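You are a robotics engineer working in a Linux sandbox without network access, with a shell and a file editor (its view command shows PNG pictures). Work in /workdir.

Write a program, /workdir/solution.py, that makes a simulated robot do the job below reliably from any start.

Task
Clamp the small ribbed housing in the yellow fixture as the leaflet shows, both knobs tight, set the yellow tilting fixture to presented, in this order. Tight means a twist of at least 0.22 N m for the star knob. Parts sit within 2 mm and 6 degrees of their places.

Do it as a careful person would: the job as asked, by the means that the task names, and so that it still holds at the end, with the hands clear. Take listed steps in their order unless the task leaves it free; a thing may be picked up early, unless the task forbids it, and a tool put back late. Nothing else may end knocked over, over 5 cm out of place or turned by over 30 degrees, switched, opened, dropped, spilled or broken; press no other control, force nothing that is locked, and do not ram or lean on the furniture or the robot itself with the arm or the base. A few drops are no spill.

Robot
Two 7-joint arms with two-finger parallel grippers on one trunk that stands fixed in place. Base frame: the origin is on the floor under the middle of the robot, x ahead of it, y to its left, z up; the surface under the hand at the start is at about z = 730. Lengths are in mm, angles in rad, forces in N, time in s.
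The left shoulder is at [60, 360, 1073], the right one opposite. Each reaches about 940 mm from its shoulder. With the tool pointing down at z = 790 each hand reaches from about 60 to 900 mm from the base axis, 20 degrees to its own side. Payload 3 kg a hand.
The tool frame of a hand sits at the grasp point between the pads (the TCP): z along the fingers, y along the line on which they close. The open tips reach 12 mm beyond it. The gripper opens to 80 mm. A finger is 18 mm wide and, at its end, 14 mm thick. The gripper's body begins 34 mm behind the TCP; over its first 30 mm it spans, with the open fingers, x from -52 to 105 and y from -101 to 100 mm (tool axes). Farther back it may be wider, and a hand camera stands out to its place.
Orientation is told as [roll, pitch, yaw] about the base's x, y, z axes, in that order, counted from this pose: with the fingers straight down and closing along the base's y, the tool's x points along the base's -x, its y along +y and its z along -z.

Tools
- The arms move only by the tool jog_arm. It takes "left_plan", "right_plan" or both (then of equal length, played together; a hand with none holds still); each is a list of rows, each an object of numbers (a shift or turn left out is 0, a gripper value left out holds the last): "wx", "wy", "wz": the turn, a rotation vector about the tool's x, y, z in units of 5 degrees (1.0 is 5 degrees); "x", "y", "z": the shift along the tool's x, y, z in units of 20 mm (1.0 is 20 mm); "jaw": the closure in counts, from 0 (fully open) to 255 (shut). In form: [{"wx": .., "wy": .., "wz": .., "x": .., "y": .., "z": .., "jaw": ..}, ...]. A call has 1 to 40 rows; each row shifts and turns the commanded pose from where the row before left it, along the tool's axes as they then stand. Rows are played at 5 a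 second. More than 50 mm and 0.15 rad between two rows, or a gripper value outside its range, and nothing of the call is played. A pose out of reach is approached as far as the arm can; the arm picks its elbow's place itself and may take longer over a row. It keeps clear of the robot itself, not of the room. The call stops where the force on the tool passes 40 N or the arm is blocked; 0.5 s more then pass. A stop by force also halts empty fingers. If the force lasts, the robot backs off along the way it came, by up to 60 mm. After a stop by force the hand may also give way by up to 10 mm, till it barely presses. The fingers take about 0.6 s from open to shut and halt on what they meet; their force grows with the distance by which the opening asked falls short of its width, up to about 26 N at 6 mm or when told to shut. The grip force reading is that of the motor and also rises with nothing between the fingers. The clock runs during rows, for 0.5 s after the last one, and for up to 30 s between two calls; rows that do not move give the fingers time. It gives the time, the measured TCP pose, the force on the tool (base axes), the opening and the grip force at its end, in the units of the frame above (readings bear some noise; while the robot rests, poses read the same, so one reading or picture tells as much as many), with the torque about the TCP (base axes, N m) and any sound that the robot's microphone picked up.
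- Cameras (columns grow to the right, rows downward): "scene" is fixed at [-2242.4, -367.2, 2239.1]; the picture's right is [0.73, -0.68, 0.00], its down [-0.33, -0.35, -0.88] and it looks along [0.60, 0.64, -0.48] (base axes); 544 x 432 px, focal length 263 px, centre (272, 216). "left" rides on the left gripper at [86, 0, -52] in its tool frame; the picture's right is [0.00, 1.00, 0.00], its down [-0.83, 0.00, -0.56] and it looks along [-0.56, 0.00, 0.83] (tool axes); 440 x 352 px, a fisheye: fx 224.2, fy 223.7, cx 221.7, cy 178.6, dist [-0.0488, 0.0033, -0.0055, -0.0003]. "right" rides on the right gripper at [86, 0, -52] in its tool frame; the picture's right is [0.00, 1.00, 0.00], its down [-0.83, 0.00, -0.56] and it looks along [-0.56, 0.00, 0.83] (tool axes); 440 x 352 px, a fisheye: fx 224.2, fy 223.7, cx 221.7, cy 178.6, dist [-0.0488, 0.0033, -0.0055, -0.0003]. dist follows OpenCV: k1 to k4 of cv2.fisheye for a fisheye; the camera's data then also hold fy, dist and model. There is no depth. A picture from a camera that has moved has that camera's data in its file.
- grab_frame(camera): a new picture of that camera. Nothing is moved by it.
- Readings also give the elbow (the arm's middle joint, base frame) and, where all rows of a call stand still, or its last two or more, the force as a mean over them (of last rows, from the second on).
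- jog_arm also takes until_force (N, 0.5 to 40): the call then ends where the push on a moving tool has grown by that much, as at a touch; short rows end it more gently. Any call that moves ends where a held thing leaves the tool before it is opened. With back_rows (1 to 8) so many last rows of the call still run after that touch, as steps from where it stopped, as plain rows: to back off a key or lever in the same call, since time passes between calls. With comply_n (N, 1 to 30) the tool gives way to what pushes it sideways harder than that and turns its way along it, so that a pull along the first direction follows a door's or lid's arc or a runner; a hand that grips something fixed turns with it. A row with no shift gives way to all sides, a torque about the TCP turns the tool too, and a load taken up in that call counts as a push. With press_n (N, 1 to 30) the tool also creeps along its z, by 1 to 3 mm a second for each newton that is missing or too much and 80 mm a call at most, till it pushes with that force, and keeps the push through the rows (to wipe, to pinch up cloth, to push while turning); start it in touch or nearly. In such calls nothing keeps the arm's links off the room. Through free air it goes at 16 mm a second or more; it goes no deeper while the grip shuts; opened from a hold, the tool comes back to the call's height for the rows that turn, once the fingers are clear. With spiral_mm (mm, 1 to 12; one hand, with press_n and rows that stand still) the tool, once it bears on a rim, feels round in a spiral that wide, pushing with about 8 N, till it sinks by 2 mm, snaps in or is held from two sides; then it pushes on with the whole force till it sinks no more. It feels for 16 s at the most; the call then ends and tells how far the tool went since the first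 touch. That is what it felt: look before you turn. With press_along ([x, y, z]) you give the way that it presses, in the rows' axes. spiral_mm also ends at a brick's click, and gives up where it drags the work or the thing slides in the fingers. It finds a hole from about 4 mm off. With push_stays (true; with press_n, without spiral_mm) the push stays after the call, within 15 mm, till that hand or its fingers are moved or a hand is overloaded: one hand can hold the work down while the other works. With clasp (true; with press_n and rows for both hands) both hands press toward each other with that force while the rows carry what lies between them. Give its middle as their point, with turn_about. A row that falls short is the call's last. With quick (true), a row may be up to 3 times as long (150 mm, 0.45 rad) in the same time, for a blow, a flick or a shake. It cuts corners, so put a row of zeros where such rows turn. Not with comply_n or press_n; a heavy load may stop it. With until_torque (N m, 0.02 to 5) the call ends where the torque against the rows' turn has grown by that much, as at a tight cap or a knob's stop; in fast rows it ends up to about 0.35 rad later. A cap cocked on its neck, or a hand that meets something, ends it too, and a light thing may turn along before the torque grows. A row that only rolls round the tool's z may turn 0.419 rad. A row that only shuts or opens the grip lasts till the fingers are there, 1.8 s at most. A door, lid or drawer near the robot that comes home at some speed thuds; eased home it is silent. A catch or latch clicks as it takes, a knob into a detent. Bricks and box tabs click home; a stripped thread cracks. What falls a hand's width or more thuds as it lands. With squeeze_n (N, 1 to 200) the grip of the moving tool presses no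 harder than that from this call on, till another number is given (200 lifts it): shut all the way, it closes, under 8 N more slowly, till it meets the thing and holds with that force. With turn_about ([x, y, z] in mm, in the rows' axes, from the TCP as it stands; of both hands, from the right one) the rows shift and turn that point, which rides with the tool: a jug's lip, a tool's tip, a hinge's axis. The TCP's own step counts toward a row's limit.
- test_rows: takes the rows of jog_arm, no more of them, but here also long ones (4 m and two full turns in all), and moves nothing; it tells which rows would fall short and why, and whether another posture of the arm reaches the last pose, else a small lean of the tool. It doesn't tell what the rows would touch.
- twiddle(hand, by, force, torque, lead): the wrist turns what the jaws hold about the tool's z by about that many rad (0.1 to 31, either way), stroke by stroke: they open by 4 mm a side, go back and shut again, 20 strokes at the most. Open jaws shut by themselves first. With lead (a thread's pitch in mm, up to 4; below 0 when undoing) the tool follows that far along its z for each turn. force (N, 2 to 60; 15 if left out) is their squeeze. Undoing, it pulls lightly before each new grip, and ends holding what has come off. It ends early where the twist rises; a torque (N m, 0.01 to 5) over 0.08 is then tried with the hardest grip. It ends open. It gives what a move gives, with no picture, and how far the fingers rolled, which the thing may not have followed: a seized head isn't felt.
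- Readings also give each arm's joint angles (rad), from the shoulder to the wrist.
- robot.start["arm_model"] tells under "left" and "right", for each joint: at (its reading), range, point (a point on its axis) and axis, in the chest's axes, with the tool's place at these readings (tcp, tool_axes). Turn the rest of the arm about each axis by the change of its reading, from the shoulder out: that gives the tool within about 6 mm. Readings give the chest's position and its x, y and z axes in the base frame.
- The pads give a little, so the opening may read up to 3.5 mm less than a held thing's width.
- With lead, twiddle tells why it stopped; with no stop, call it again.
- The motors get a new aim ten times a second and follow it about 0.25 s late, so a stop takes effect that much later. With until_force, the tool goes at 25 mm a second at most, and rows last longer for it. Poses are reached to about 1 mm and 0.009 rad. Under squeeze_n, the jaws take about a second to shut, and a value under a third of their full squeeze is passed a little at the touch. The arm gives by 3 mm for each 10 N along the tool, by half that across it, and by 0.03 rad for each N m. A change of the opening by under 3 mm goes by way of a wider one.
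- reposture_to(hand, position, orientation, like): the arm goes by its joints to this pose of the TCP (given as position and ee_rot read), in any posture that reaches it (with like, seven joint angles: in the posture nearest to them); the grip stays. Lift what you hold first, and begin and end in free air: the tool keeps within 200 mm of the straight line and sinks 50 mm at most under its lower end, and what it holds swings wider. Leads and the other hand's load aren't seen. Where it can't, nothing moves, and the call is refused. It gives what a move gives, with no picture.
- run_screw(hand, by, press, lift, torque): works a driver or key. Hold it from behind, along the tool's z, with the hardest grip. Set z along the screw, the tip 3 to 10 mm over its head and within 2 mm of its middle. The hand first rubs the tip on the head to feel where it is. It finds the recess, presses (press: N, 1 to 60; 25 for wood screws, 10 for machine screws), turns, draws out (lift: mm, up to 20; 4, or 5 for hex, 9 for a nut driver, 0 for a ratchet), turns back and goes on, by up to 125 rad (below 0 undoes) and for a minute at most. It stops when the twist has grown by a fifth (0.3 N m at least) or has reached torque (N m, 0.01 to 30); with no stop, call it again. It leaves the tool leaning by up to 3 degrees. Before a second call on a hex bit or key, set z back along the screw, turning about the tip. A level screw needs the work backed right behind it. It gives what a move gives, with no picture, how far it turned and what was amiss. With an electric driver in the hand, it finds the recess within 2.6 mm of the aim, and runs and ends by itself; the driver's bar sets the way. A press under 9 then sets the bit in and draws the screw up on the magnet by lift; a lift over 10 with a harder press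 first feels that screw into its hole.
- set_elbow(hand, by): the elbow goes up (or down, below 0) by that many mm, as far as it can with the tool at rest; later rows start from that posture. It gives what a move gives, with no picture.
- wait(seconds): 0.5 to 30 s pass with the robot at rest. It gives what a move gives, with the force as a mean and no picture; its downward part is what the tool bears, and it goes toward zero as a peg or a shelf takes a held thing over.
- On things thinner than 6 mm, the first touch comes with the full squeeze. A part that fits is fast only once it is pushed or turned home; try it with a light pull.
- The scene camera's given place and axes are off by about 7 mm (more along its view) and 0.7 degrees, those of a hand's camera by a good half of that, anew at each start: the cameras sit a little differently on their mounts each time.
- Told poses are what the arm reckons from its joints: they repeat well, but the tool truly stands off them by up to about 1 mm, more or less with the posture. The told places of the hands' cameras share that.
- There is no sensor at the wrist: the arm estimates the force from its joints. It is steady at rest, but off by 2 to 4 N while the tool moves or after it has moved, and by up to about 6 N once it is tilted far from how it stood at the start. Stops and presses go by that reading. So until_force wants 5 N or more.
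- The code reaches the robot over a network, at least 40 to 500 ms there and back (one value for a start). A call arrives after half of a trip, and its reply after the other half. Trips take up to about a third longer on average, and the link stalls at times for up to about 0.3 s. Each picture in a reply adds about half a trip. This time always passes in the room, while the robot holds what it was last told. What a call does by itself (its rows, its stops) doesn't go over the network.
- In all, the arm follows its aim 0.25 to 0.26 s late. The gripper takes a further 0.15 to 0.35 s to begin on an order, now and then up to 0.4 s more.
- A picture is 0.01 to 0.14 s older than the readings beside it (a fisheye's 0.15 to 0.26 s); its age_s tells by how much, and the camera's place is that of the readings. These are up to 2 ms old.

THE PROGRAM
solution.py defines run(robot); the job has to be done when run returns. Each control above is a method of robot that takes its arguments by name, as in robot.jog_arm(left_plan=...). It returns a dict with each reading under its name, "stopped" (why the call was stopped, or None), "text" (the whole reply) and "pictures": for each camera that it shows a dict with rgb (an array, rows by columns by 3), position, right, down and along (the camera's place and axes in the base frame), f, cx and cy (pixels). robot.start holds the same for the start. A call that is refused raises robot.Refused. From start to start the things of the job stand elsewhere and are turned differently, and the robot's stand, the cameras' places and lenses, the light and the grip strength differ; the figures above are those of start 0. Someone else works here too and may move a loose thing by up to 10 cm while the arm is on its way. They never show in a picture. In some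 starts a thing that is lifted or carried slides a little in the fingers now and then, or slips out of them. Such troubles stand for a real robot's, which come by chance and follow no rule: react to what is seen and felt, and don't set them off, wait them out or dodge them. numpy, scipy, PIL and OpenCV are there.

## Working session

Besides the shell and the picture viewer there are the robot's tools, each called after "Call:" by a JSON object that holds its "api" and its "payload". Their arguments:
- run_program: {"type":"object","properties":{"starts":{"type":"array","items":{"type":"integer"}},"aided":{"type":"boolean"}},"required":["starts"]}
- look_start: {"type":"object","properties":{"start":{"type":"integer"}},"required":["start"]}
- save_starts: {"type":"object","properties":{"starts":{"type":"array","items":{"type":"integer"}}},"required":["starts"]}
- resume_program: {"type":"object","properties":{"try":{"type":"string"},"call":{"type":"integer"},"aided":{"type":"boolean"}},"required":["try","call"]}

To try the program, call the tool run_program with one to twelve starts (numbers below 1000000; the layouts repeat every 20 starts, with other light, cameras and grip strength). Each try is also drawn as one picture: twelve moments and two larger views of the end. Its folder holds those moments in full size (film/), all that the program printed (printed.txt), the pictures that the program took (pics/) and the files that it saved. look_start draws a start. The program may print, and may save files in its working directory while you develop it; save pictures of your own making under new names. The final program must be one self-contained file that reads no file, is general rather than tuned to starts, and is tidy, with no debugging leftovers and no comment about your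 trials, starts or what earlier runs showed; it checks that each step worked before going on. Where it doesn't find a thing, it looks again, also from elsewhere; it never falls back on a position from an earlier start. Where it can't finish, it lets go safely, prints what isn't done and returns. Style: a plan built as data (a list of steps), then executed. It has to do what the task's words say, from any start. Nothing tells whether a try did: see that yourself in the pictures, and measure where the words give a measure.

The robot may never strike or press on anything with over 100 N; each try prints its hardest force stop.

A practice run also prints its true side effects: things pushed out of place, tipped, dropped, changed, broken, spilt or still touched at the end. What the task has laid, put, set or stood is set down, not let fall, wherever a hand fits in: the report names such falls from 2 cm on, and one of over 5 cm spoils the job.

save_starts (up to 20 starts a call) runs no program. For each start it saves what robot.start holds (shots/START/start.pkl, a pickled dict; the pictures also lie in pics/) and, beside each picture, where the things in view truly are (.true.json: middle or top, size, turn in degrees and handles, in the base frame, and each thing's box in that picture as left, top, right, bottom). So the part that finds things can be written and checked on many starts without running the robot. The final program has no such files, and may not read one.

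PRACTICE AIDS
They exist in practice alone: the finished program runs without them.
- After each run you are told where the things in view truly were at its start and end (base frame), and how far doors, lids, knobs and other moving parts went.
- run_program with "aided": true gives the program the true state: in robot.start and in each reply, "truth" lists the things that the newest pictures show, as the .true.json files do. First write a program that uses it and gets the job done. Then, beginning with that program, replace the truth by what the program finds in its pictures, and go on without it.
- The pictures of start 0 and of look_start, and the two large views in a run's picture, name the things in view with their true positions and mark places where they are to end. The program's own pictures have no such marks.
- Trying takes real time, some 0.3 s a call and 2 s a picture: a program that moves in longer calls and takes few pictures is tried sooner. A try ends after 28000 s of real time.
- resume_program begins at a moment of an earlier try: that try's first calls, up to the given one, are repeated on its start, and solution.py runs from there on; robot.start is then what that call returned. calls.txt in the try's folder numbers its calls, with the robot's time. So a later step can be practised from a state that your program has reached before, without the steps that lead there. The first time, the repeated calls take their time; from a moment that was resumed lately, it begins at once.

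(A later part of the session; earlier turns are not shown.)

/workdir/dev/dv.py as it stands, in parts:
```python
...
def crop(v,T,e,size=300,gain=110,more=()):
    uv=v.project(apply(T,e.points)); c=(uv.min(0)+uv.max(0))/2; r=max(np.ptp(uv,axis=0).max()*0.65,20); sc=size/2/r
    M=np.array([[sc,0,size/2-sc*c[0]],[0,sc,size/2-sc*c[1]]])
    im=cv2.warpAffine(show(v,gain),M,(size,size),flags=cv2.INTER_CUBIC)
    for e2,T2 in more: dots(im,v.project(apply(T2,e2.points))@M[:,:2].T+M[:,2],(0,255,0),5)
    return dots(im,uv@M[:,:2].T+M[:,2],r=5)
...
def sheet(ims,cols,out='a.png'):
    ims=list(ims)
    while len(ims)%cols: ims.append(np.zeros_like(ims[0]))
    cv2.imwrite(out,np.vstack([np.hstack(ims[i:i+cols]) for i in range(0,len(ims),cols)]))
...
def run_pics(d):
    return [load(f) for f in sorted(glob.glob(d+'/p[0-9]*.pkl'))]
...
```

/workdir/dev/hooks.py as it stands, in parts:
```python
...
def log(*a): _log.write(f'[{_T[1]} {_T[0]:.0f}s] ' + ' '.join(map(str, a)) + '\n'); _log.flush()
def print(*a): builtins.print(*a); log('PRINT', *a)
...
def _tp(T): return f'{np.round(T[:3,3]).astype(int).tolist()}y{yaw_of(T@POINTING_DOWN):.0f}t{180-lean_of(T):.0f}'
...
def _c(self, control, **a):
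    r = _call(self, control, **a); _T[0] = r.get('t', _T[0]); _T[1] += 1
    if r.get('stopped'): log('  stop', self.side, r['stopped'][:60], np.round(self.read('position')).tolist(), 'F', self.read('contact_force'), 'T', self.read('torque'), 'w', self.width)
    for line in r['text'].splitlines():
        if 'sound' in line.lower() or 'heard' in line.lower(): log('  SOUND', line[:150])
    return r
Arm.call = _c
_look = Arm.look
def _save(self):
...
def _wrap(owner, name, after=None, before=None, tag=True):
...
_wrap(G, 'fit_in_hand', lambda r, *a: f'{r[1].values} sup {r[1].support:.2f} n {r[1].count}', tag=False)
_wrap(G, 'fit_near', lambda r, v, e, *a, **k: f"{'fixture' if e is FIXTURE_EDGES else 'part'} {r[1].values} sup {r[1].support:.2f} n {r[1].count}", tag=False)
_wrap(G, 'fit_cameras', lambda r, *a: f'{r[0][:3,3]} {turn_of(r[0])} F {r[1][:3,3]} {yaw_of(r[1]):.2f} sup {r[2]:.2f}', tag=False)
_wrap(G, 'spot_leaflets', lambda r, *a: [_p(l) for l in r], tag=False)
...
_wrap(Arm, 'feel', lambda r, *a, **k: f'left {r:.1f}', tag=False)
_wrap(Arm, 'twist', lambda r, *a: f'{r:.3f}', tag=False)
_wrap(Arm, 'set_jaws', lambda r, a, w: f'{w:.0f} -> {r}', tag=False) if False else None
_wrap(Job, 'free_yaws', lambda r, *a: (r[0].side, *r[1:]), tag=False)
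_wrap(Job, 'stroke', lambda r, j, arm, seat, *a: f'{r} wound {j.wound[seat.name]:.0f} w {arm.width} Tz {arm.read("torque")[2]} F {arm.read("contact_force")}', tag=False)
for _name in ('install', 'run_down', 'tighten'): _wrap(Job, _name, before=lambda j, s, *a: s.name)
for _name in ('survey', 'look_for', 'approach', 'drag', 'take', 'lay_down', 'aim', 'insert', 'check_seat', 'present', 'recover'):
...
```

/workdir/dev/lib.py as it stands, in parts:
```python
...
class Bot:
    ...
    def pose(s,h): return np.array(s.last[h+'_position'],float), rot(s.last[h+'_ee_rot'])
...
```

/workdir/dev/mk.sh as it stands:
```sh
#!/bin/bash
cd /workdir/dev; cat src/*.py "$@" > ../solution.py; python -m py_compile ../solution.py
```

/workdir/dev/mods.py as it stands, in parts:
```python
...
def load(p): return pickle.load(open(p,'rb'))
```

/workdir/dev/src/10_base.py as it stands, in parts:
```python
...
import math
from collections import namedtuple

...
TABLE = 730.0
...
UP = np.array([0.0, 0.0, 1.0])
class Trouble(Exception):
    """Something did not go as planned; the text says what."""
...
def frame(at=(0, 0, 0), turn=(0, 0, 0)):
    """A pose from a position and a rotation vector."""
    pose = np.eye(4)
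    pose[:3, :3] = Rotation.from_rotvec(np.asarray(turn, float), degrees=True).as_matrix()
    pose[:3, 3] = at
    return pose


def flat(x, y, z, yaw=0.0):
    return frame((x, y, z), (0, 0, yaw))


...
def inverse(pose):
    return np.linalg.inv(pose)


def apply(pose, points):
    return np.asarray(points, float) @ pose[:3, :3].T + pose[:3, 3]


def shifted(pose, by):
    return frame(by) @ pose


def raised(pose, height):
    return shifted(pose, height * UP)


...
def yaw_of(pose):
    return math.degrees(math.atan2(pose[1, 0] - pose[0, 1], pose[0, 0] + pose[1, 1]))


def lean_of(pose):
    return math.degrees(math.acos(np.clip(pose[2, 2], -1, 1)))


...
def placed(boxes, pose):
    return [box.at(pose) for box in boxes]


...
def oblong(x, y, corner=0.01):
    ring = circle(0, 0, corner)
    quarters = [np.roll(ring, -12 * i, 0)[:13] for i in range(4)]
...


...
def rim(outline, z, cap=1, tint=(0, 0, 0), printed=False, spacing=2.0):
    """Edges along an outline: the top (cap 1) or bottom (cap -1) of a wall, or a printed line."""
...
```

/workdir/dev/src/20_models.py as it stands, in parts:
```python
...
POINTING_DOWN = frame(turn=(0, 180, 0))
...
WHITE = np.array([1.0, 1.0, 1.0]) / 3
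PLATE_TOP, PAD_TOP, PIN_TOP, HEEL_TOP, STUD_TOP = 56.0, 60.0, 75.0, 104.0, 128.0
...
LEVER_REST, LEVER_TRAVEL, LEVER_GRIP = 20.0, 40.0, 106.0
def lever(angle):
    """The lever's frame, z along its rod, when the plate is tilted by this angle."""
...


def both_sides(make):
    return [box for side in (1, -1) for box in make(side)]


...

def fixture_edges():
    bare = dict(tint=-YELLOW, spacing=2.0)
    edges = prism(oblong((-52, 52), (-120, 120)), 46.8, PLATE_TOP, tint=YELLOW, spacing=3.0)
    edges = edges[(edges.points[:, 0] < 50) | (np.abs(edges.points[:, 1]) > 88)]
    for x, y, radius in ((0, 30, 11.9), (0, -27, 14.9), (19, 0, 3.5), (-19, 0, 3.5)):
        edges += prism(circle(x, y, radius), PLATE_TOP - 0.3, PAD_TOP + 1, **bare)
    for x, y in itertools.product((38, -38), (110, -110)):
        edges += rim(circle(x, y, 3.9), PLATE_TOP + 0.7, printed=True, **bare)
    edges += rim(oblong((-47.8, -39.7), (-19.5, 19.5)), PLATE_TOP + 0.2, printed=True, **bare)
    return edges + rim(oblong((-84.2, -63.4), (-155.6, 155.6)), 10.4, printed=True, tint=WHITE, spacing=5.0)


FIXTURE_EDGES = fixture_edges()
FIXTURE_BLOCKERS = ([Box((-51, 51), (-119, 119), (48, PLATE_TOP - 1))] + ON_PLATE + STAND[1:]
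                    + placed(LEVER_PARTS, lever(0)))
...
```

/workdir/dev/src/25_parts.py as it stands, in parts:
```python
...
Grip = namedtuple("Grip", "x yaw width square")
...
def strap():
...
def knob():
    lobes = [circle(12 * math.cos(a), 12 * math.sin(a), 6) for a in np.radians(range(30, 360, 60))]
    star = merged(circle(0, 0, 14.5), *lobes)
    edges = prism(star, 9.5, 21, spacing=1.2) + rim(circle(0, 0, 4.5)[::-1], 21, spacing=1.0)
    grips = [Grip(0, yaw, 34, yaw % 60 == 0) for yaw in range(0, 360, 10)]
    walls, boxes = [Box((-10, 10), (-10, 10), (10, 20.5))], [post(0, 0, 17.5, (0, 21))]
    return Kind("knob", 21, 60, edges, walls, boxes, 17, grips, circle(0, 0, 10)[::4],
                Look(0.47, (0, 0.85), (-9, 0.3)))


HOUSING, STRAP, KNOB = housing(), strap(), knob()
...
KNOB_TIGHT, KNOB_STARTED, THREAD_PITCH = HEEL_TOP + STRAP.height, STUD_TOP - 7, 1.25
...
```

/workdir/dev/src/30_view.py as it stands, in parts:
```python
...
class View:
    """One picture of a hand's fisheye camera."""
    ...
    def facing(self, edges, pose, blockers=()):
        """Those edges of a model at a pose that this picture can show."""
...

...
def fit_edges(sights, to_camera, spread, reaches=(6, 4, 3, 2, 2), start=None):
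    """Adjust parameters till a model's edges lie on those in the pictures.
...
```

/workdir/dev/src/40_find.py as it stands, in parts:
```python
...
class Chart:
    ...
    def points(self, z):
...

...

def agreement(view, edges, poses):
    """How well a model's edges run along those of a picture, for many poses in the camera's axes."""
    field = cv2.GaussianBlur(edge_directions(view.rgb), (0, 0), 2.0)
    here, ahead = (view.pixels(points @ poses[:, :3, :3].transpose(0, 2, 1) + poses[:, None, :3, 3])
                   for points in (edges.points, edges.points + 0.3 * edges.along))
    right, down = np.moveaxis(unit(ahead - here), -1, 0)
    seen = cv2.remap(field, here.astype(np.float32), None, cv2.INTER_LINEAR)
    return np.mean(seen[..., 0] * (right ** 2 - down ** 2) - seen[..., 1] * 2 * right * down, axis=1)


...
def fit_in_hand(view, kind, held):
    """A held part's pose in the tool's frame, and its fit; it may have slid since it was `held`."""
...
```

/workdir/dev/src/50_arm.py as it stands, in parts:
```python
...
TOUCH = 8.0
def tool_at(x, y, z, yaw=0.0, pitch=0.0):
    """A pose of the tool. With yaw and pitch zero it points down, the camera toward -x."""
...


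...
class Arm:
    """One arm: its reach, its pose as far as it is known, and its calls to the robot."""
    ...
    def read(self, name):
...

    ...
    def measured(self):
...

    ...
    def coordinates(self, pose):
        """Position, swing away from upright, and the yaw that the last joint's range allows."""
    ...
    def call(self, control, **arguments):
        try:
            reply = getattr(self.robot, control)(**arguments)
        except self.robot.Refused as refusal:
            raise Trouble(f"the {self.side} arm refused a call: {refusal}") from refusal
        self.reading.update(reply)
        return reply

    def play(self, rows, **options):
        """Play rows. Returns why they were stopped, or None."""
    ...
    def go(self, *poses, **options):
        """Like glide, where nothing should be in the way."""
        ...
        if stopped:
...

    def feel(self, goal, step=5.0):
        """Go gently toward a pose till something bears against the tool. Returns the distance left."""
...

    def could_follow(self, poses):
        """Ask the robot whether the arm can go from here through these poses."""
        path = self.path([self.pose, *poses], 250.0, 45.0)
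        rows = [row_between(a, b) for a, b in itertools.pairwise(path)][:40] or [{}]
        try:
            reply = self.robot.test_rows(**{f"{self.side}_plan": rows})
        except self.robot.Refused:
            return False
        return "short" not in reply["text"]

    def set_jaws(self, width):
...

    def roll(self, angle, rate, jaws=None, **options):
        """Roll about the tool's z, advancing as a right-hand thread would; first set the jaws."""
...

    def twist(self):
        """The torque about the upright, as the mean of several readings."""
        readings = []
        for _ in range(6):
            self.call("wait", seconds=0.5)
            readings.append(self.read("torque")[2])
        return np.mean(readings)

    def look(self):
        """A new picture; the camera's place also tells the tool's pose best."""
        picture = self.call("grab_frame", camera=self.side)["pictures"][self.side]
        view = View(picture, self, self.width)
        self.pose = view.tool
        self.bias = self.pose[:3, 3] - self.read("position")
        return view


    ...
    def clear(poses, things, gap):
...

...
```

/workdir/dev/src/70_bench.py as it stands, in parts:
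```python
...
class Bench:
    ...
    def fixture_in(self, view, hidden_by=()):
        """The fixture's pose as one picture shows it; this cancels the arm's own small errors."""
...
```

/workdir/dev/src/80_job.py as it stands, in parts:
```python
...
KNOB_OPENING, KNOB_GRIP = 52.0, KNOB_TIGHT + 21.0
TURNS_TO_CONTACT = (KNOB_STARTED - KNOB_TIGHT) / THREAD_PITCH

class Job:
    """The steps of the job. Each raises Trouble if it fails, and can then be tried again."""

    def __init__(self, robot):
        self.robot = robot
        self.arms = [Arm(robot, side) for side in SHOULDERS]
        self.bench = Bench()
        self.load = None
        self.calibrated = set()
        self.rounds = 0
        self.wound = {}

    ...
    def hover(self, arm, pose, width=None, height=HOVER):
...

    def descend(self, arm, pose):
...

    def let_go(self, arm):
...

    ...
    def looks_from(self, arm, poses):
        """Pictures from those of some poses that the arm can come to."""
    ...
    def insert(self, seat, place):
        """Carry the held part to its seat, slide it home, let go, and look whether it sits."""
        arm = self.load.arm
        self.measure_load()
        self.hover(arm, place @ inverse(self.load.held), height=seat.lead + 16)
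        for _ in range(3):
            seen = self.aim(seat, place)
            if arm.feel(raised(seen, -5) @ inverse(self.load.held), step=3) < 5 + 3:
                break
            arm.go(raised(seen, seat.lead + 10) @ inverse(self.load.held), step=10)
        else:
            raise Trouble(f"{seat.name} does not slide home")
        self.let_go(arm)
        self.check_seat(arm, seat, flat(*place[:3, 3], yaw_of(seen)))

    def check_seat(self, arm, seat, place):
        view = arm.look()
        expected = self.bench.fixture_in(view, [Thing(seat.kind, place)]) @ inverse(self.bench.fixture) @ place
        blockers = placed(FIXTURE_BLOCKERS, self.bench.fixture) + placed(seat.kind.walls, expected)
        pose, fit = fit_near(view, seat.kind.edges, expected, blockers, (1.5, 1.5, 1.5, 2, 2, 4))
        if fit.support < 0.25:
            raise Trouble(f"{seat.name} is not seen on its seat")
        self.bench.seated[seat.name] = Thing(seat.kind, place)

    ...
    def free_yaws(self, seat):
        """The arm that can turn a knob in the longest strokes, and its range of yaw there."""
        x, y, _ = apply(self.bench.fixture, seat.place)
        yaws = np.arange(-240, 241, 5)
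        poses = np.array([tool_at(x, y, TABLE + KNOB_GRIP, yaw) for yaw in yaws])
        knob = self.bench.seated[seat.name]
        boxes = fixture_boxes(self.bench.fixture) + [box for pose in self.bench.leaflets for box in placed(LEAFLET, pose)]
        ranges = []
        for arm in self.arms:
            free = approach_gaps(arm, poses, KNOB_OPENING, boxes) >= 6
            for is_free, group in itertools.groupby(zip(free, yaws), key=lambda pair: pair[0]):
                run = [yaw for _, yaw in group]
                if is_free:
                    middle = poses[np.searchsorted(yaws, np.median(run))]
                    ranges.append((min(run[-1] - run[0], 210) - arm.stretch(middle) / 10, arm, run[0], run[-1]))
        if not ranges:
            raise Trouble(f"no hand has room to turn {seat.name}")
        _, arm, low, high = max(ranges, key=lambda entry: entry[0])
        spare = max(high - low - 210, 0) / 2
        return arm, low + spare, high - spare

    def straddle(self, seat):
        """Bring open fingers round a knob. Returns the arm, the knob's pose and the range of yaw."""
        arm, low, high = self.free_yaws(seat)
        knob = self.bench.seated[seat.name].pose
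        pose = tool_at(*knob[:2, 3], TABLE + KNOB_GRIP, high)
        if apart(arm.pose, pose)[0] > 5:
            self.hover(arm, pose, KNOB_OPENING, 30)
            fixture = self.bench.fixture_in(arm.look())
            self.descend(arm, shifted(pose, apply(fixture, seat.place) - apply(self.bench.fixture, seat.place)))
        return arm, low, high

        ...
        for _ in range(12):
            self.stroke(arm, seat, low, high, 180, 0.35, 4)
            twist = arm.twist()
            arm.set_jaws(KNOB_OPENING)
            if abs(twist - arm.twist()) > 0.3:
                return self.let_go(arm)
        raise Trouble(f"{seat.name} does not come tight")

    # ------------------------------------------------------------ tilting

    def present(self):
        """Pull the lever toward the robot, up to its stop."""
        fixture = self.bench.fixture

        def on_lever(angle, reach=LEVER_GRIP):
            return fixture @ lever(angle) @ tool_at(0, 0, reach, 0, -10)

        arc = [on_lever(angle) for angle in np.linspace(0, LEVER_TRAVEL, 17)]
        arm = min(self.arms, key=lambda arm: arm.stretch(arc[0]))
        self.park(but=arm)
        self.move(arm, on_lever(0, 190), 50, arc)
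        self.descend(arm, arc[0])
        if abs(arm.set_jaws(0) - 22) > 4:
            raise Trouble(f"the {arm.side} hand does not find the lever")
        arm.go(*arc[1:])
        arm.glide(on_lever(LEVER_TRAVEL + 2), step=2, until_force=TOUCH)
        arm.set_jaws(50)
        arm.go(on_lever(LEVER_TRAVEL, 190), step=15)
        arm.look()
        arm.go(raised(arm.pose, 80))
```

View /workdir/dev/a.png

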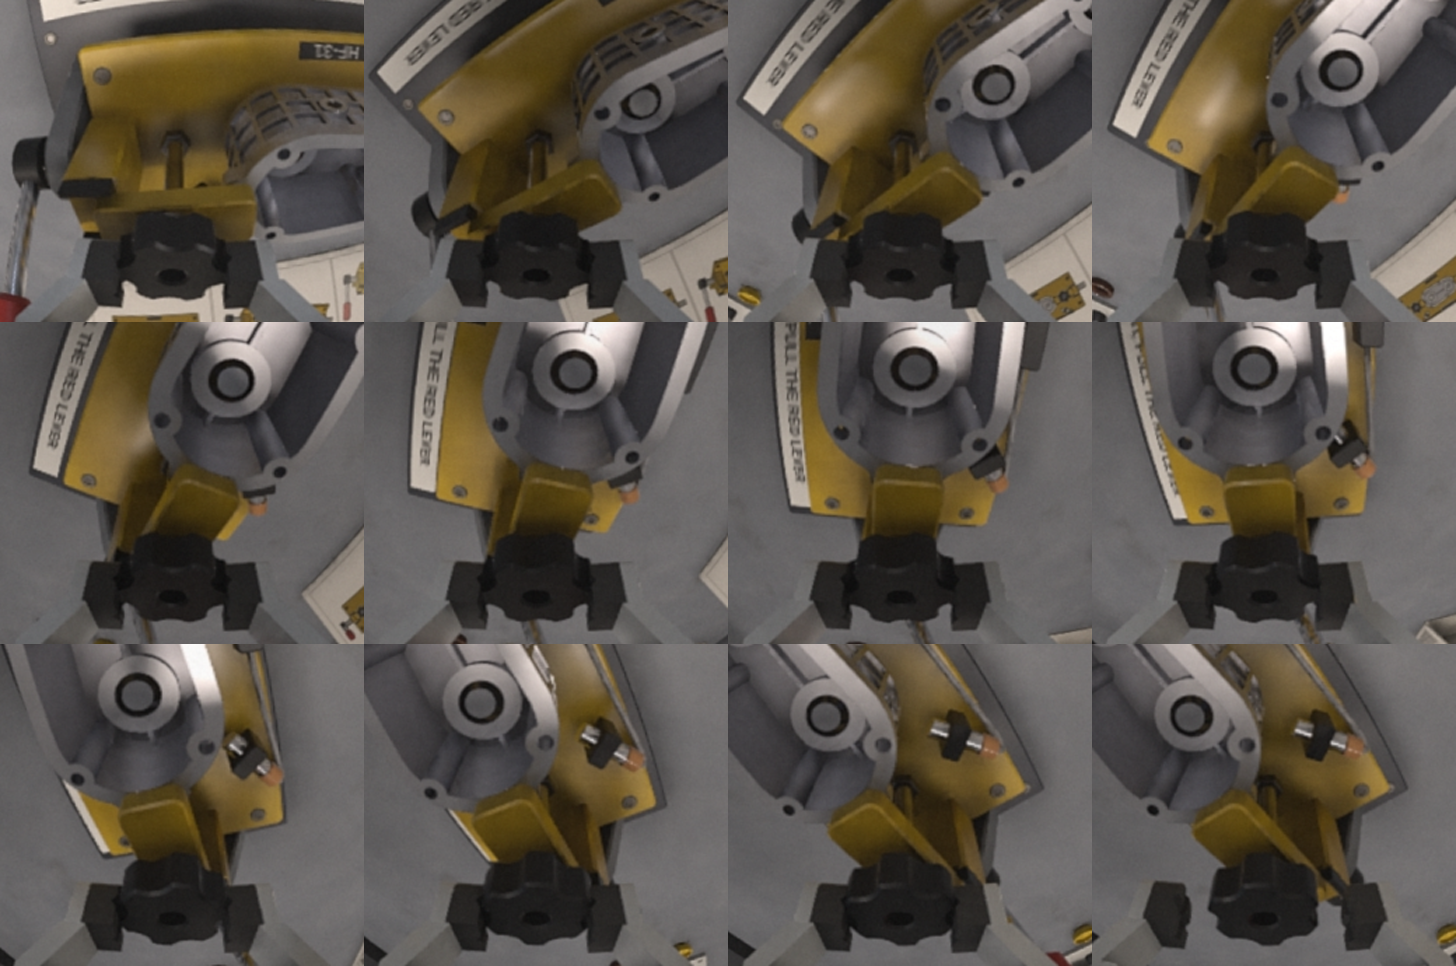

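```bash
cd /workdir/dev; cat > x1.py <<'EOF'
def run(robot):
    np.set_printoptions(precision=2, suppress=True, linewidth=200)
    arm = Arm(robot, "left")
    def extra(r): return [l[:200] for l in r["text"].splitlines() if not l.startswith(("left_","right","chest","head","t:","left joints"))]
    def yaw():
        v=arm.look(); return yaw_of(v.tool@POINTING_DOWN)
    total=0
    for tq in (0.25,0.3,0.35,0.4,0.45,0.5,0.6,0.7,0.8,0.9,1.0,1.2,1.4):
        y0=yaw()
        n=int((y0+125)/3)
        r=arm.call("jog_arm", left_plan=[{"wz":0.6}]*min(n,40), until_torque=tq)
        T=arm.read("torque"); w=arm.width
        y1=yaw(); total+=y0-y1
        print(tq, f"turned {y0-y1:.1f} total {total:.1f}", T, w, arm.read("contact_force"), bool(r["stopped"]), [e for e in extra(r) if "stopped" not in e])
        arm.set_jaws(52)
        if y1<-60:
            arm.call("jog_arm", left_plan=[{"wz":-4}]*3*int((5-y1)//60))
        arm.set_jaws(0)
EOF
./mk.sh x1.py
```

```text
(no output)
```

Call:
{"api": "resume_program", "payload": {"try": "023_start17", "call": 343}}

```text
start 17: the program ran to its end; ended at 757 s after 70 calls; force stops 0; side effects: pf knob is still touched; picture: runs/026_start17/film.png
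truly, at the start (base frame, mm): small ribbed housing middle [391.0, 287.0, 752.0], turned -63.0 degrees; clamp strap middle [610.0, 400.0, 735.0], turned 144.0 degrees; clamp strap middle [692.0, 235.0, 735.0], turned -81.0 degrees; star knob middle [579.0, -136.0, 740.0], turned 149.0 degrees; star knob middle [717.0, 12.0, 740.0], turned 114.0 degrees; yellow tilting fixture middle [581.0, 68.0, 795.0], turned to -0.0 degrees (shut 0.0, open 40.0); wide bore plug middle [623.0, -353.0, 738.0], turned -90.0 degrees; oil seal middle [538.0, -353.0, 736.0], turned -90.0 degrees
truly, at the end (base frame, mm): small ribbed housing middle [578.0, 82.0, 812.0], turned -90.0 degrees; clamp strap middle [578.0, 162.0, 840.0], turned 89.0 degrees; clamp strap middle [578.0, 3.0, 839.0], turned 90.0 degrees; star knob middle [578.0, 162.0, 855.0], turned 57.0 degrees; star knob middle [578.0, 2.0, 854.0], turned 19.0 degrees; yellow tilting fixture middle [581.0, 68.0, 795.0], turned to -0.0 degrees (shut 0.0, open 40.0); leaflet middle [869.0, 91.0, 863.0], turned -86.0 degrees; wide bore plug middle [623.0, -353.0, 738.0], turned -90.0 degrees; oil seal middle [538.0, -353.0, 736.0], turned -90.0 degrees
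truly, parts that move: yellow tilting fixture turns from 0 (shut) to 40 (open) degrees: -0 at the start, -0 to 0.1 on the way, -0 at the end
0.25 turned 29.9 total 29.9 [-0.07  0.38  0.03] 32.5 [ 2.1  1.6 -0.2] True []
0.3 turned 17.8 total 47.8 [-0.16  0.21 -0.11] 32.5 [-0.1  3.   1.6] True []
0.35 turned 14.7 total 62.5 [-0.11  0.06 -0.09] 32.5 [ 0.9  0.  -0.1] True []
0.4 turned 1.8 total 64.2 [-0.31  0.26 -0.14] 32.5 [-0.9  2.6  2. ] True []
0.45 turned 1.4 total 65.7 [-0.37  0.1  -0.03] 32.5 [1.4 1.  0.3] True []
0.5 turned 10.9 total 76.6 [-0.27  0.05  0.03] 32.5 [0.9 1.1 0.5] True []
0.6 turned 3.3 total 79.9 [-0.13  0.07 -0.16] 32.5 [0.5 2.7 2. ] True []
0.7 turned 5.2 total 85.0 [-0.23 -0.02 -0.19] 32.5 [0.2 0.2 0.9] True []
0.8 turned 3.9 total 88.9 [-0.23 -0.1  -0.11] 32.5 [0.3 2.2 0.1] True []
0.9 turned 95.1 total 184.0 [-0.16  0.19  0.82] 32.5 [ 0.2  0.8 -0.7] False []
1.0 turned 116.5 total 300.5 [-0.21  0.11  0.47] 32.5 [ 0.3  0.7 -1.1] False []
1.2 turned 119.5 total 420.1 [-0.07  0.37  0.28] 32.8 [-1.5  3.4  1.4] False []
1.4 turned 119.6 total 539.7 [-0.29  0.13  0.52] 32.8 [0.9 1.  0.6] False []
```

```bash
cd /workdir; sed -n 95,150p runs/023_start17/log.txt | cut -c1-190; grep -n test_rows runs/023_start17/calls.txt | wc -l
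```

```text
[93 189s]   stop left stopped in row 3 (left hand): the force on the tool changed  [578.0, 4.0, 848.0] F [0.4 0.2 0.2] T [-0.02  0.11  0.06] w 21.3
[93 189s]   feel left 5.0 
[95 193s] check_seat 
[96 193s]   pic 26 check_seat left [578, 5, 908]y-90t1
[96 193s]   fit_near fixture [-0.13  0.43 -0.23 -0.   -0.02  0.01] sup 0.65 n 200 
[96 193s]   fit_near part [-0.42  0.56  0.99  0.1  -3.24 -0.36] sup 0.73 n 123 
[96 193s] install the left knob
[96 193s]   easiest_carry knob [579, -135, 730]y29 right [579, -136, 752]y89t10 (0, 60, 34, True) open 58 -> seat [578, 163, 851]y-15 cost 1.5 
[96 193s] approach 
[100 204s]   pic 27 approach right [580, -134, 813]y89t10
[100 204s]   notice k[579, -137, 730]y30 k[716, 13, 730]y54 
[100 204s] take 
[102 209s]   feel left 0.0 
[104 212s] insert 
[105 212s]   pic 28 insert right [579, -138, 812]y90t10
[105 212s]   fit_in_hand [-1.45 -0.11 -0.43 -0.51 -0.12  1.68] sup 0.43 n 148 
[108 219s] aim 
[109 219s]   pic 29 aim right [576, 161, 897]y47t10
[109 219s]   fit_in_hand [ 2.37  0.41 -0.67 -0.01 -0.92 -1.26] sup 0.55 n 147 
[109 219s]   fit_near fixture [-0.63 -1.23 -0.16  0.01  0.   -0.08] sup 0.87 n 178 
[111 221s]   pic 30 aim right [577, 162, 885]y47t9
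[111 221s]   fit_in_hand [ 0.35  0.01 -0.16  0.07  0.14 -0.04] sup 0.52 n 147 
[111 221s]   fit_near fixture [-0.62 -1.21 -0.27  0.    0.01 -0.11] sup 0.86 n 176 
[113 224s]   stop right stopped in row 5 (right hand): the force on the tool changed [578.0, 162.0, 879.0] F [ 0.1 -1.1  2.2] T [0.08 0.07 0.08] w 32.5
[114 226s]   stop right stopped in row 3 (right hand): the force on the tool changed [578.0, 162.0, 879.0] F [ 0.  -0.6  2.1] T [-0.01  0.    0.09] w 32.5
[114 226s]   feel left 11.9 
[115 227s] aim 
[116 227s]   pic 31 aim right [578, 162, 889]y47t9
[116 227s]   fit_in_hand [-0.2   0.02  0.2   0.23 -0.37 -0.14] sup 0.51 n 147 
[116 227s]   fit_near fixture [-0.5  -0.98 -0.24 -0.    0.01 -0.06] sup 0.88 n 177 
[118 229s]   pic 32 aim right [578, 161, 885]y47t9
[118 229s]   fit_in_hand [ 0.2  -0.03 -0.17  0.43  0.26  1.48] sup 0.49 n 147 
[118 229s]   fit_near fixture [-0.78 -1.24 -0.18 -0.    0.   -0.08] sup 0.86 n 178 
[120 233s]   stop right stopped in row 5 (right hand): the force on the tool changed [578.0, 162.0, 878.0] F [ 0.  -1.4  0.3] T [0.06 0.01 0.02] w 32.5
[121 234s]   stop right stopped in row 3 (right hand): the force on the tool changed [577.0, 162.0, 878.0] F [ 0.8  0.7 -1.2] T [-0.24  0.   -0.02] w 32.5
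[121 234s]   feel left 11.4 
[122 235s] aim 
[123 235s]   pic 33 aim right [578, 162, 889]y47t9
[123 235s]   fit_in_hand [-0.26 -0.2   0.17 -0.05 -0.17 -0.57] sup 0.53 n 148 
[123 235s]   fit_near fixture [-0.78 -1.39 -0.15  0.02  0.   -0.08] sup 0.88 n 178 
[125 237s]   pic 34 aim right [578, 162, 885]y47t9
[125 237s]   fit_in_hand [ 0.02  0.09 -0.03 -0.25 -0.08 -0.39] sup 0.52 n 147 
[125 237s]   fit_near fixture [-0.29 -1.5  -0.15  0.02  0.02 -0.08] sup 0.87 n 178 
[127 240s]   stop right stopped in row 4 (right hand): the force on the tool changed [577.0, 162.0, 878.0] F [0.6 0.2 1.2] T [-0.08  0.12  0.09] w 32.5
[128 242s]   stop right stopped in row 3 (right hand): the force on the tool changed [577.0, 162.0, 877.0] F [ 1.1 -0.2  2.3] T [-0.16  0.24  0.07] w 32.5
[128 242s]   feel left 10.5 
[129 243s] PRINT   trouble: the left knob does not slide home
[129 243s] recover 
[129 243s] lay_down 
[133 253s]   stop right stopped in row 14 (right hand): the force on the tool change [378.0, -157.0, 752.0] F [ 3.1 -1.5  3.3] T [0.12 0.28 0.09] w 32.5
[134 254s]   stop right stopped in row 2 (right hand): the force on the tool changed [378.0, -157.0, 752.0] F [ 1.6 -1.4  3.9] T [-0.1   0.09  0.1 ] w 32.5
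[134 254s]   feel left 8.6 
[137 257s]   pic 35 lay_down right [379, -157, 811]y31t8
[137 257s]   notice k[379, -157, 730]y30 k[716, 13, 730]y54 
[138 257s]   pic 36 recover left [420, 440, 1099]y-0t0
[139 257s]   pic 37 recover right [379, -157, 811]y31t8
34
```

```bash
cd /workdir/dev; cat mods.py; cat > t14.py <<'EOF'
from dv import *
import sys
def views_of(d):
    out=[]
    for k,p in enumerate(run_pics(d)):
        v=View(p,types.SimpleNamespace(mount=p['mount'],side=p['side']),p['width']); v.pic=p; v.name=k; out.append(v)
    return out
if __name__=='__main__':
    vs=views_of('../runs/023_start17'); ims=[]
    for k in (28,30,34,46,48):
        v=vs[k]; p=v.pic
        held,fit=fit_in_hand(v,KNOB,p['held']); T=v.tool@held
        tr=[t for t in p['truth'] if t['name']=='star knob']
        print(k,fit,apply(T,[0,0,10.5]),lean_of(T),[(t['centre'],t['foot_top_z']) for t in tr])
        e=v.facing(KNOB.edges,T,placed(KNOB.walls,T))
        ims+= [crop(v,T,e,400,220)]
        ims+= [crop(v,T,e[:0]+e[np.array([e.points[:,0].argmin(),e.points[:,0].argmax(),e.points[:,1].argmin(),e.points[:,1].argmax()])],400,220)]
    sheet(ims,4)
EOF
python t14.py
```

```text
import glob,pickle,sys,types,os
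HERE=os.path.dirname(os.path.abspath(__file__))
def source(): return ''.join(open(f).read() for f in sorted(glob.glob(HERE+'/src/*.py')))
def inject(g):
    for f in sorted(glob.glob(HERE+'/src/*.py')): exec(compile(open(f).read(),f,'exec'),g)
def load(p): return pickle.load(open(p,'rb'))
28 Fit(values=array([-1.45, -0.11, -0.43, -0.51, -0.12,  1.68]), support=np.float64(0.4285255705063193), count=148) [ 579.03 -135.59  801.15] 0.6872071769050178 [([579.0, -136.0, 801.0], [790.0, 811.0]), ([717.0, 12.0, 740.0], [730.0, 751.0])]
30 Fit(values=array([ 0.35,  0.01, -0.16,  0.07,  0.14, -0.04]), support=np.float64(0.5162178796345275), count=147) [576.77 161.68 874.61] 0.15907873094782607 [([579.0, 164.0, 874.0], [864.0, 885.0]), ([717.0, 12.0, 740.0], [730.0, 751.0])]
34 Fit(values=array([ 0.02,  0.09, -0.03, -0.25, -0.08, -0.39]), support=np.float64(0.5170972467046344), count=147) [577.82 161.75 874.07] 0.2819175336029414 [([579.0, 164.0, 874.0], [863.0, 884.0]), ([717.0, 12.0, 740.0], [730.0, 751.0])]
46 Fit(values=array([ 0.28, -0.38,  0.37,  0.19, -0.11, -0.01]), support=np.float64(0.6825365658141841), count=149) [708.89  76.46 800.02] 0.3100333658876465 [([578.0, 162.0, 855.0], [845.0, 866.0]), ([710.0, 75.0, 800.0], [790.0, 811.0])]
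48 Fit(values=array([ 0.04, -0.15, -0.  , -0.37, -0.02, -0.08]), support=np.float64(0.6131489069116428), count=147) [577.81   2.98 874.73] 0.7648240785055734 [([578.0, 162.0, 855.0], [845.0, 866.0]), ([579.0, 2.0, 875.0], [864.0, 885.0])]
```

View /workdir/dev/a.png

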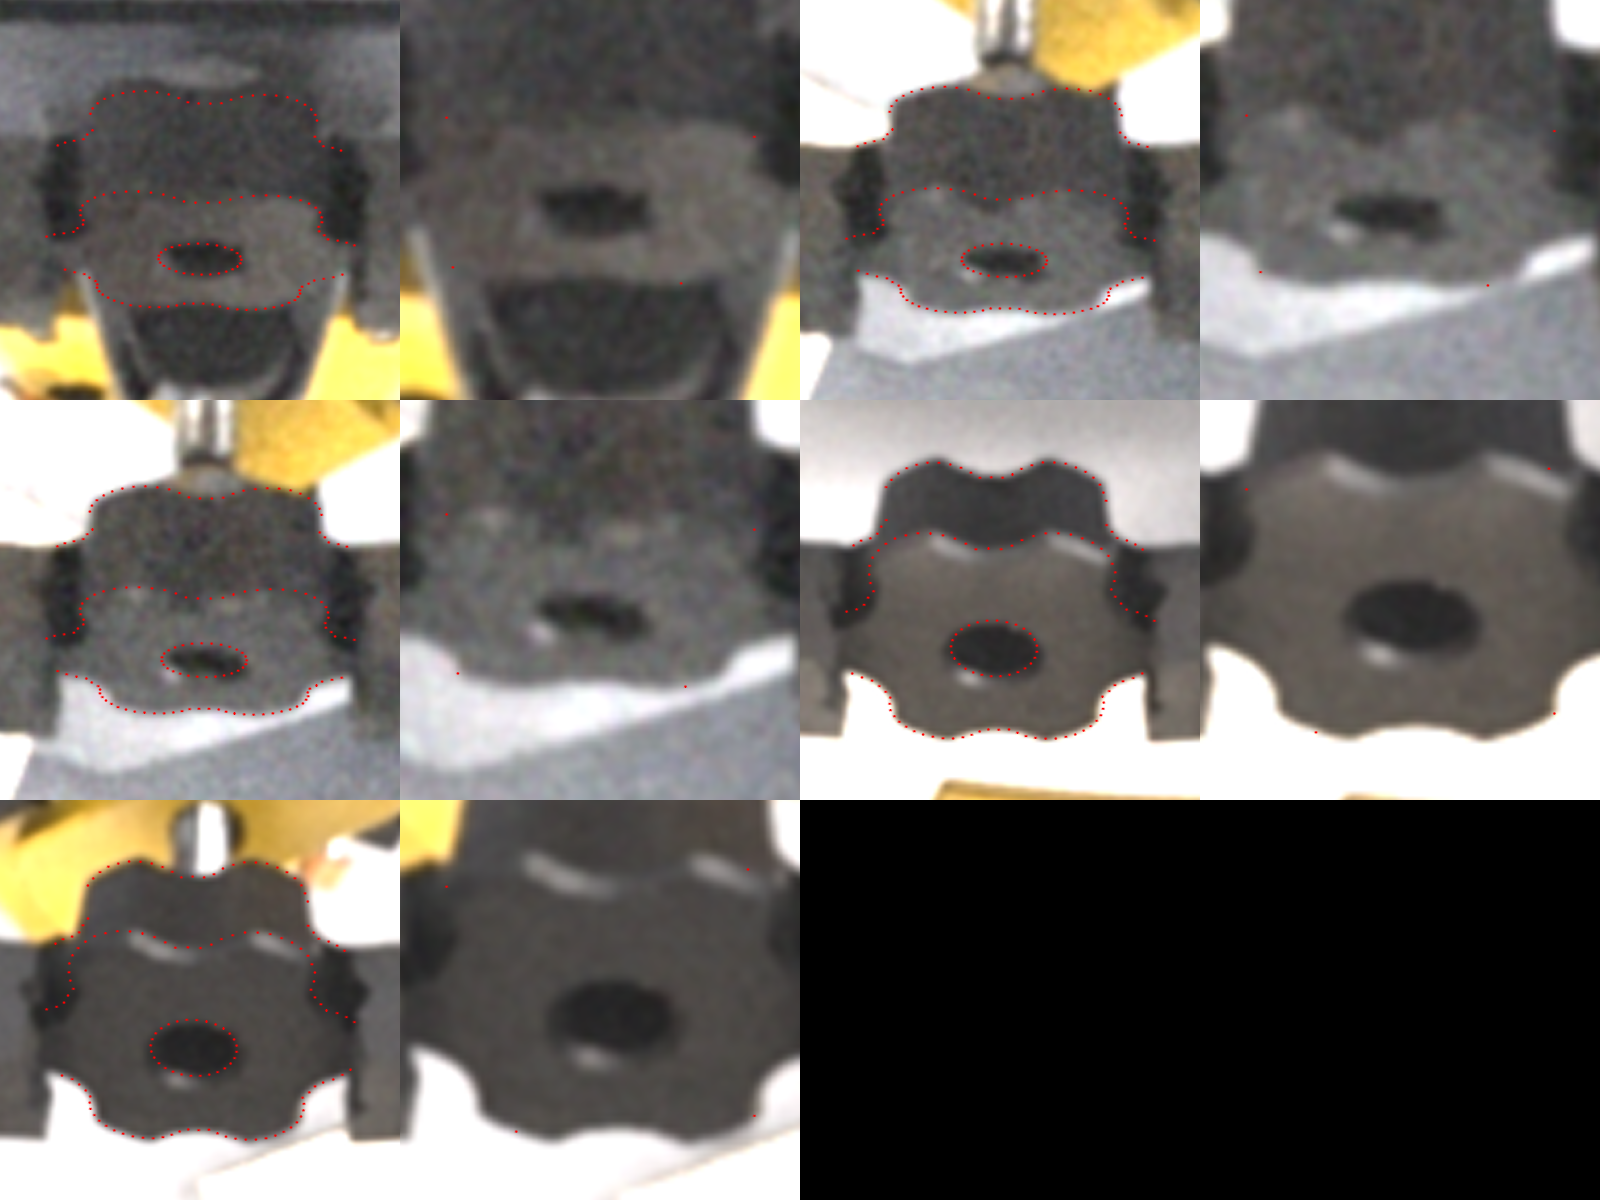

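```bash
cd /workdir/dev; grep -E " 22[3-7]\.[0-9] s" ../runs/023_start17/calls.txt; cat > x1.py <<'EOF'
def run(robot):
    np.set_printoptions(precision=2, suppress=True, linewidth=200)
    arm = Arm(robot, "right")
    def extra(r): return [l[:300] for l in r["text"].splitlines() if not l.startswith(("left_","right_","chest","head","right joints"))]
    v=arm.look(); print(arm.pose[:3,3])
    down = arm.pose[:3,:3].T @ -UP
    r=arm.call("jog_arm", right_plan=[{}]*3, press_n=8, spiral_mm=4, press_along=list(map(float,down)))
    print(extra(r), arm.read("contact_force"))
    v=arm.look(); print(arm.pose[:3,3], [(t['centre'],t['foot_top_z']) for t in arm.reading['truth'] if t['name']=='star knob'])
    r=arm.call("jog_arm", right_plan=[{}]*3)
    v=arm.look(); print(arm.pose[:3,3], arm.read("contact_force"))
    arm.set_jaws(50); arm.go(raised(arm.pose,50)); v=arm.look();print(arm.pose[:3,3])
EOF
./mk.sh x1.py
```

```text
136 224.4 s jog_arm
137 225.9 s jog_arm
138 227.3 s jog_arm
139 227.6 s grab_frame
```

Call:
{"api": "resume_program", "payload": {"try": "023_start17", "call": 137, "aided": true}}

```text
start 17: the program ran to its end; ended at 236 s after 8 calls; force stops 0; side effects: none; picture: runs/027_start17/film.png
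truly, at the start (base frame, mm): small ribbed housing middle [391.0, 287.0, 752.0], turned -63.0 degrees; clamp strap middle [610.0, 400.0, 735.0], turned 144.0 degrees; clamp strap middle [692.0, 235.0, 735.0], turned -81.0 degrees; star knob middle [579.0, -136.0, 740.0], turned 149.0 degrees; star knob middle [717.0, 12.0, 740.0], turned 114.0 degrees; yellow tilting fixture middle [581.0, 68.0, 795.0], turned to -0.0 degrees (shut 0.0, open 40.0); wide bore plug middle [623.0, -353.0, 738.0], turned -90.0 degrees; oil seal middle [538.0, -353.0, 736.0], turned -90.0 degrees
truly, at the end (base frame, mm): small ribbed housing middle [578.0, 82.0, 812.0], turned -90.0 degrees; clamp strap middle [578.0, 162.0, 839.0], turned 89.0 degrees; clamp strap middle [578.0, 3.0, 839.0], turned 90.0 degrees; star knob middle [578.0, 162.0, 862.0], turned 106.0 degrees; star knob middle [717.0, 12.0, 740.0], turned 114.0 degrees; yellow tilting fixture middle [581.0, 68.0, 795.0], turned to -0.0 degrees (shut 0.0, open 40.0); leaflet middle [869.0, 91.0, 863.0], turned -86.0 degrees
truly, parts that move: yellow tilting fixture turns from 0 (shut) to 40 (open) degrees: -0 at the start, -0 to -0 on the way, -0 at the end
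[578.23 161.72 878.76]
['t: 230.1', 'the right tool went since the first touch: [-1.3, -1.6, -5.8]', 'stopped in row 3 (right hand): it sank and bears again, or is held from two sides; the commanded pose is now the measured one'] [ 0.6 -1.3  2.5]
[576.93 160.35 873.  ] [([578.0, 162.0, 862.0], [851.0, 872.0]), ([717.0, 12.0, 740.0], [730.0, 751.0])]
[576.92 160.36 872.9 ] [ 1.1 -1.3  2.1]
[576.64 160.16 922.74]
```

```bash
cd /workdir/dev
python - <<'EOF'
import re
def sub(f,a,b,c=1):
    s=open(f).read(); assert a in s,(f,a); open(f,'w').write(s.replace(a,b,c))
def cut(f,a,b,new):
    s=open(f).read(); i=s.index(a); j=s.index(b,i) if b else len(s); open(f,'w').write(s[:i]+new+s[j:])
sub('src/25_parts.py',"grips = [Grip(0, yaw, 34, yaw % 60 == 0) for yaw in range(0, 360, 10)]","grips = [Grip(0, yaw, 34, True) for yaw in range(0, 360, 10)]")
cut('src/50_arm.py',"    def twist(self):","    def look(self):","")
sub('src/50_arm.py',"    def could_follow(self, poses):",'''    def slide_on(self, goal):
        """Lower a held part over its pin or stud; if it lands on the tip, feel round for the hole."""
        self.feel(raised(goal, -5), step=3)
        if self.pose[2, 3] - goal[2, 3] > 3:
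            self.play([{}] * 3, press_n=TOUCH, spiral_mm=4, press_along=(-self.pose[2, :3]).tolist())
            self.pose = self.measured()
        return self.pose[2, 3] - goal[2, 3] <= 3

    def could_follow(self, poses):''')
sub('src/80_job.py',"if arm.feel(raised(seen, -5) @ inverse(self.load.held), step=3) < 5 + 3:","if arm.slide_on(seen @ inverse(self.load.held)):")
sub('src/80_job.py',"        knob = self.bench.seated[seat.name]\n        boxes = fixture_boxes","        boxes = fixture_boxes")
cut('src/80_job.py',"    def straddle(self, seat):","    # ------------------------------------------------------------ tilting",'''    def wind(self, seat, goal, torque, rate):
        """Turn a knob clockwise, stroke by stroke, till it has made so many turns in all.

        Ends sooner, and then returns True, if a fresh grip cannot move it on with this torque.
        """
        arm, low, high = self.free_yaws(seat)
        over = flat(*seat.place[:2], 0)
        pose = tool_at(*(self.bench.fixture @ over)[:2, 3], TABLE + KNOB_GRIP, high)
        self.hover(arm, pose, KNOB_OPENING, 30)
        self.descend(arm, shifted(pose, ((self.bench.fixture_in(arm.look()) - self.bench.fixture) @ over)[:3, 3]))
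        firm = False
        while not firm and (left := 360 * (goal - self.turns[seat.name])) > 10:
            arm.roll(arm.coordinates(arm.pose)[6] - high, 20, jaws=KNOB_OPENING)
            if abs(arm.set_jaws(0) - 32) > 5:
                raise Trouble(f"the {arm.side} hand does not find {seat.name}")
            stopped = arm.roll(min(high - low, left), rate, until_torque=torque)
            turned = high - arm.coordinates(arm.pose)[6]
            self.turns[seat.name] += turned / 360
            firm = bool(stopped) and turned < 10
        self.let_go(arm)
        return firm

    def run_down(self, seat):
        """Screw a knob down till it nearly bears on its strap."""
        self.wind(seat, TURNS_TO_CONTACT - 0.3, 0.35, 20)

    def tighten(self, seat):
        for torque in TIGHTENING_TORQUES:
            if self.wind(seat, self.turns[seat.name] + 2.5, torque, 4):
                break
        else:
            raise Trouble(f"{seat.name} does not come tight")
        arm = self.free_yaws(seat)[0]
        self.check_seat(arm, seat, self.bench.fixture @ flat(*seat.place[:2], KNOB_TIGHT, yaw_of(arm.pose @ POINTING_DOWN)))

''')
sub('src/80_job.py',"self.wound = {}","self.turns = Counter()\n        self.tilt = 0.0")
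sub('src/10_base.py',"from collections import namedtuple","from collections import Counter, namedtuple")
sub('src/80_job.py',"\n\n\nclass Job:","\nTIGHTENING_TORQUES = (0.48, 0.36)\n\n\nclass Job:")
sub('src/80_job.py','''        blockers = placed(FIXTURE_BLOCKERS, self.bench.fixture) + placed(seat.kind.walls, expected)
        pose, fit = fit_near(view, seat.kind.edges, expected, blockers, (1.5, 1.5, 1.5, 2, 2, 4))
''','''        blockers = placed(FIXTURE_BLOCKERS, self.bench.fixture) + placed(seat.kind.walls, expected)
        fits = [fit_near(view, seat.kind.edges, expected @ flat(0, 0, 0, yaw), blockers, (1.5, 1.5, 1.5, 2, 2, 4))[1]
                for yaw in (range(0, 60, 10) if seat.kind is KNOB else [0])]
        fit = max(fits, key=lambda fit: fit.support)
''')
sub('src/80_job.py',"np.linspace(0, LEVER_TRAVEL, 17)]","np.linspace(self.tilt, LEVER_TRAVEL, 17)]")
sub('src/80_job.py',"on_lever(0, 190), 50, arc)","on_lever(self.tilt, 190), 50, arc)")
sub('src/80_job.py',"""        arm.look()
        arm.go(raised(arm.pose, 80))
""","""        arm.go(raised(arm.pose, 80))
        views = self.looks_from(arm, [fixture @ tool_at(-90, y, 290, 0, 5) for y in (-60, 30)])
        self.tilt = tilt_seen(views, fixture)
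        if self.tilt < LEVER_TRAVEL - 3:
            raise Trouble(f"the fixture is tilted by only {self.tilt:.0f} degrees")
""")
sub('src/20_models.py','''    edges += rim(oblong((-47.8, -39.7), (-19.5, 19.5)), PLATE_TOP + 0.2, printed=True, **bare)
    return edges + rim(oblong((-84.2, -63.4), (-155.6, 155.6)), 10.4, printed=True, tint=WHITE, spacing=5.0)


FIXTURE_EDGES = fixture_edges()
''','''    return edges + rim(oblong((-47.8, -39.7), (-19.5, 19.5)), PLATE_TOP + 0.2, printed=True, **bare)


PLATE_EDGES = plate_edges()
LABEL_EDGES = rim(oblong((-84.2, -63.4), (-155.6, 155.6)), 10.4, printed=True, tint=WHITE, spacing=5.0)
FIXTURE_EDGES = PLATE_EDGES + LABEL_EDGES
''')
sub('src/20_models.py',"def fixture_edges():","def plate_edges():")
sub('src/20_models.py',"def both_sides(make):",'''def tilted(angle):
    """Where the plate, and all that it carries, goes when it is tilted by this angle."""
    return lever(angle) @ inverse(lever(0))


def both_sides(make):''')
sub('src/40_find.py',"def agreement(view, edges, poses):",'''def tilt_seen(views, fixture):
    """By how many degrees the fixture's plate is tilted."""
    def fitted(guess):
        sights = [(view, view.facing(PLATE_EDGES, fixture @ tilted(guess))) for view in views]
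        fit = fit_edges(sights, lambda v, view: inverse(view.camera) @ fixture @ tilted(guess + v[0]) @ frame(v[1:]),
                        (4, 1, 1, 0.5))
        return fit.support, guess + fit.values[0]

    return max(map(fitted, np.arange(0, LEVER_TRAVEL + 1, 5)))[1]


def agreement(view, edges, poses):''')
# hooks
sub('hooks.py',"_wrap(Arm, 'twist', lambda r, *a: f'{r:.3f}', tag=False)\n","_wrap(G, 'tilt_seen', lambda r, *a: r, tag=False)\n")
cut('hooks.py',"_wrap(Job, 'stroke'","for _name in ('install'","_wrap(Job, 'wind', lambda r, j, seat, *a: f'{r} turns {j.turns[seat.name]:.2f} {a}', tag=False)\n")
sub('hooks.py',"_look = Arm.look","_cf = Arm.could_follow\ndef _c2(self, poses):\n    _T[1] += 1; r = _cf(self, poses)\n    if not r: log('  cannot follow', self.side, [_tp(p) for p in poses[:5]])\n    return r\nArm.could_follow = _c2\n_look = Arm.look")
sub('hooks.py',"r['stopped'][:60]","r['stopped'].split(':')[-1][:34]")
cut('hooks.py',"    for line in r['text']","    return r\nArm.call","    for line in r['text'].splitlines():\n        if not line.startswith(('left', 'right', 'chest', 'head', 't:', 'stopped', 'truth')) and control != 'grab_frame': log('  TEXT', line[:150])\n")
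cut('hooks.py',"_wrap(G, 'fit_near'","_wrap(G, 'fit_cameras'","""_fn = fit_near; _best = []
def fit_near(v, e, *a, **k):
    r = _fn(v, e, *a, **k)
    if e is KNOB.edges and TAG[0] == 'check_seat':
        _best.append(r)
        if len(_best) < 6: return r
        b = max(_best, key=lambda r: r[1].support); _best.clear()
    else: b = r
    log(f"  fit_near {'fixture' if e is FIXTURE_EDGES else 'part'} {b[1].values} sup {b[1].support:.2f} n {b[1].count}")
    return r
""")
EOF
./mk.sh hooks.py
```

```text
(no output)
```

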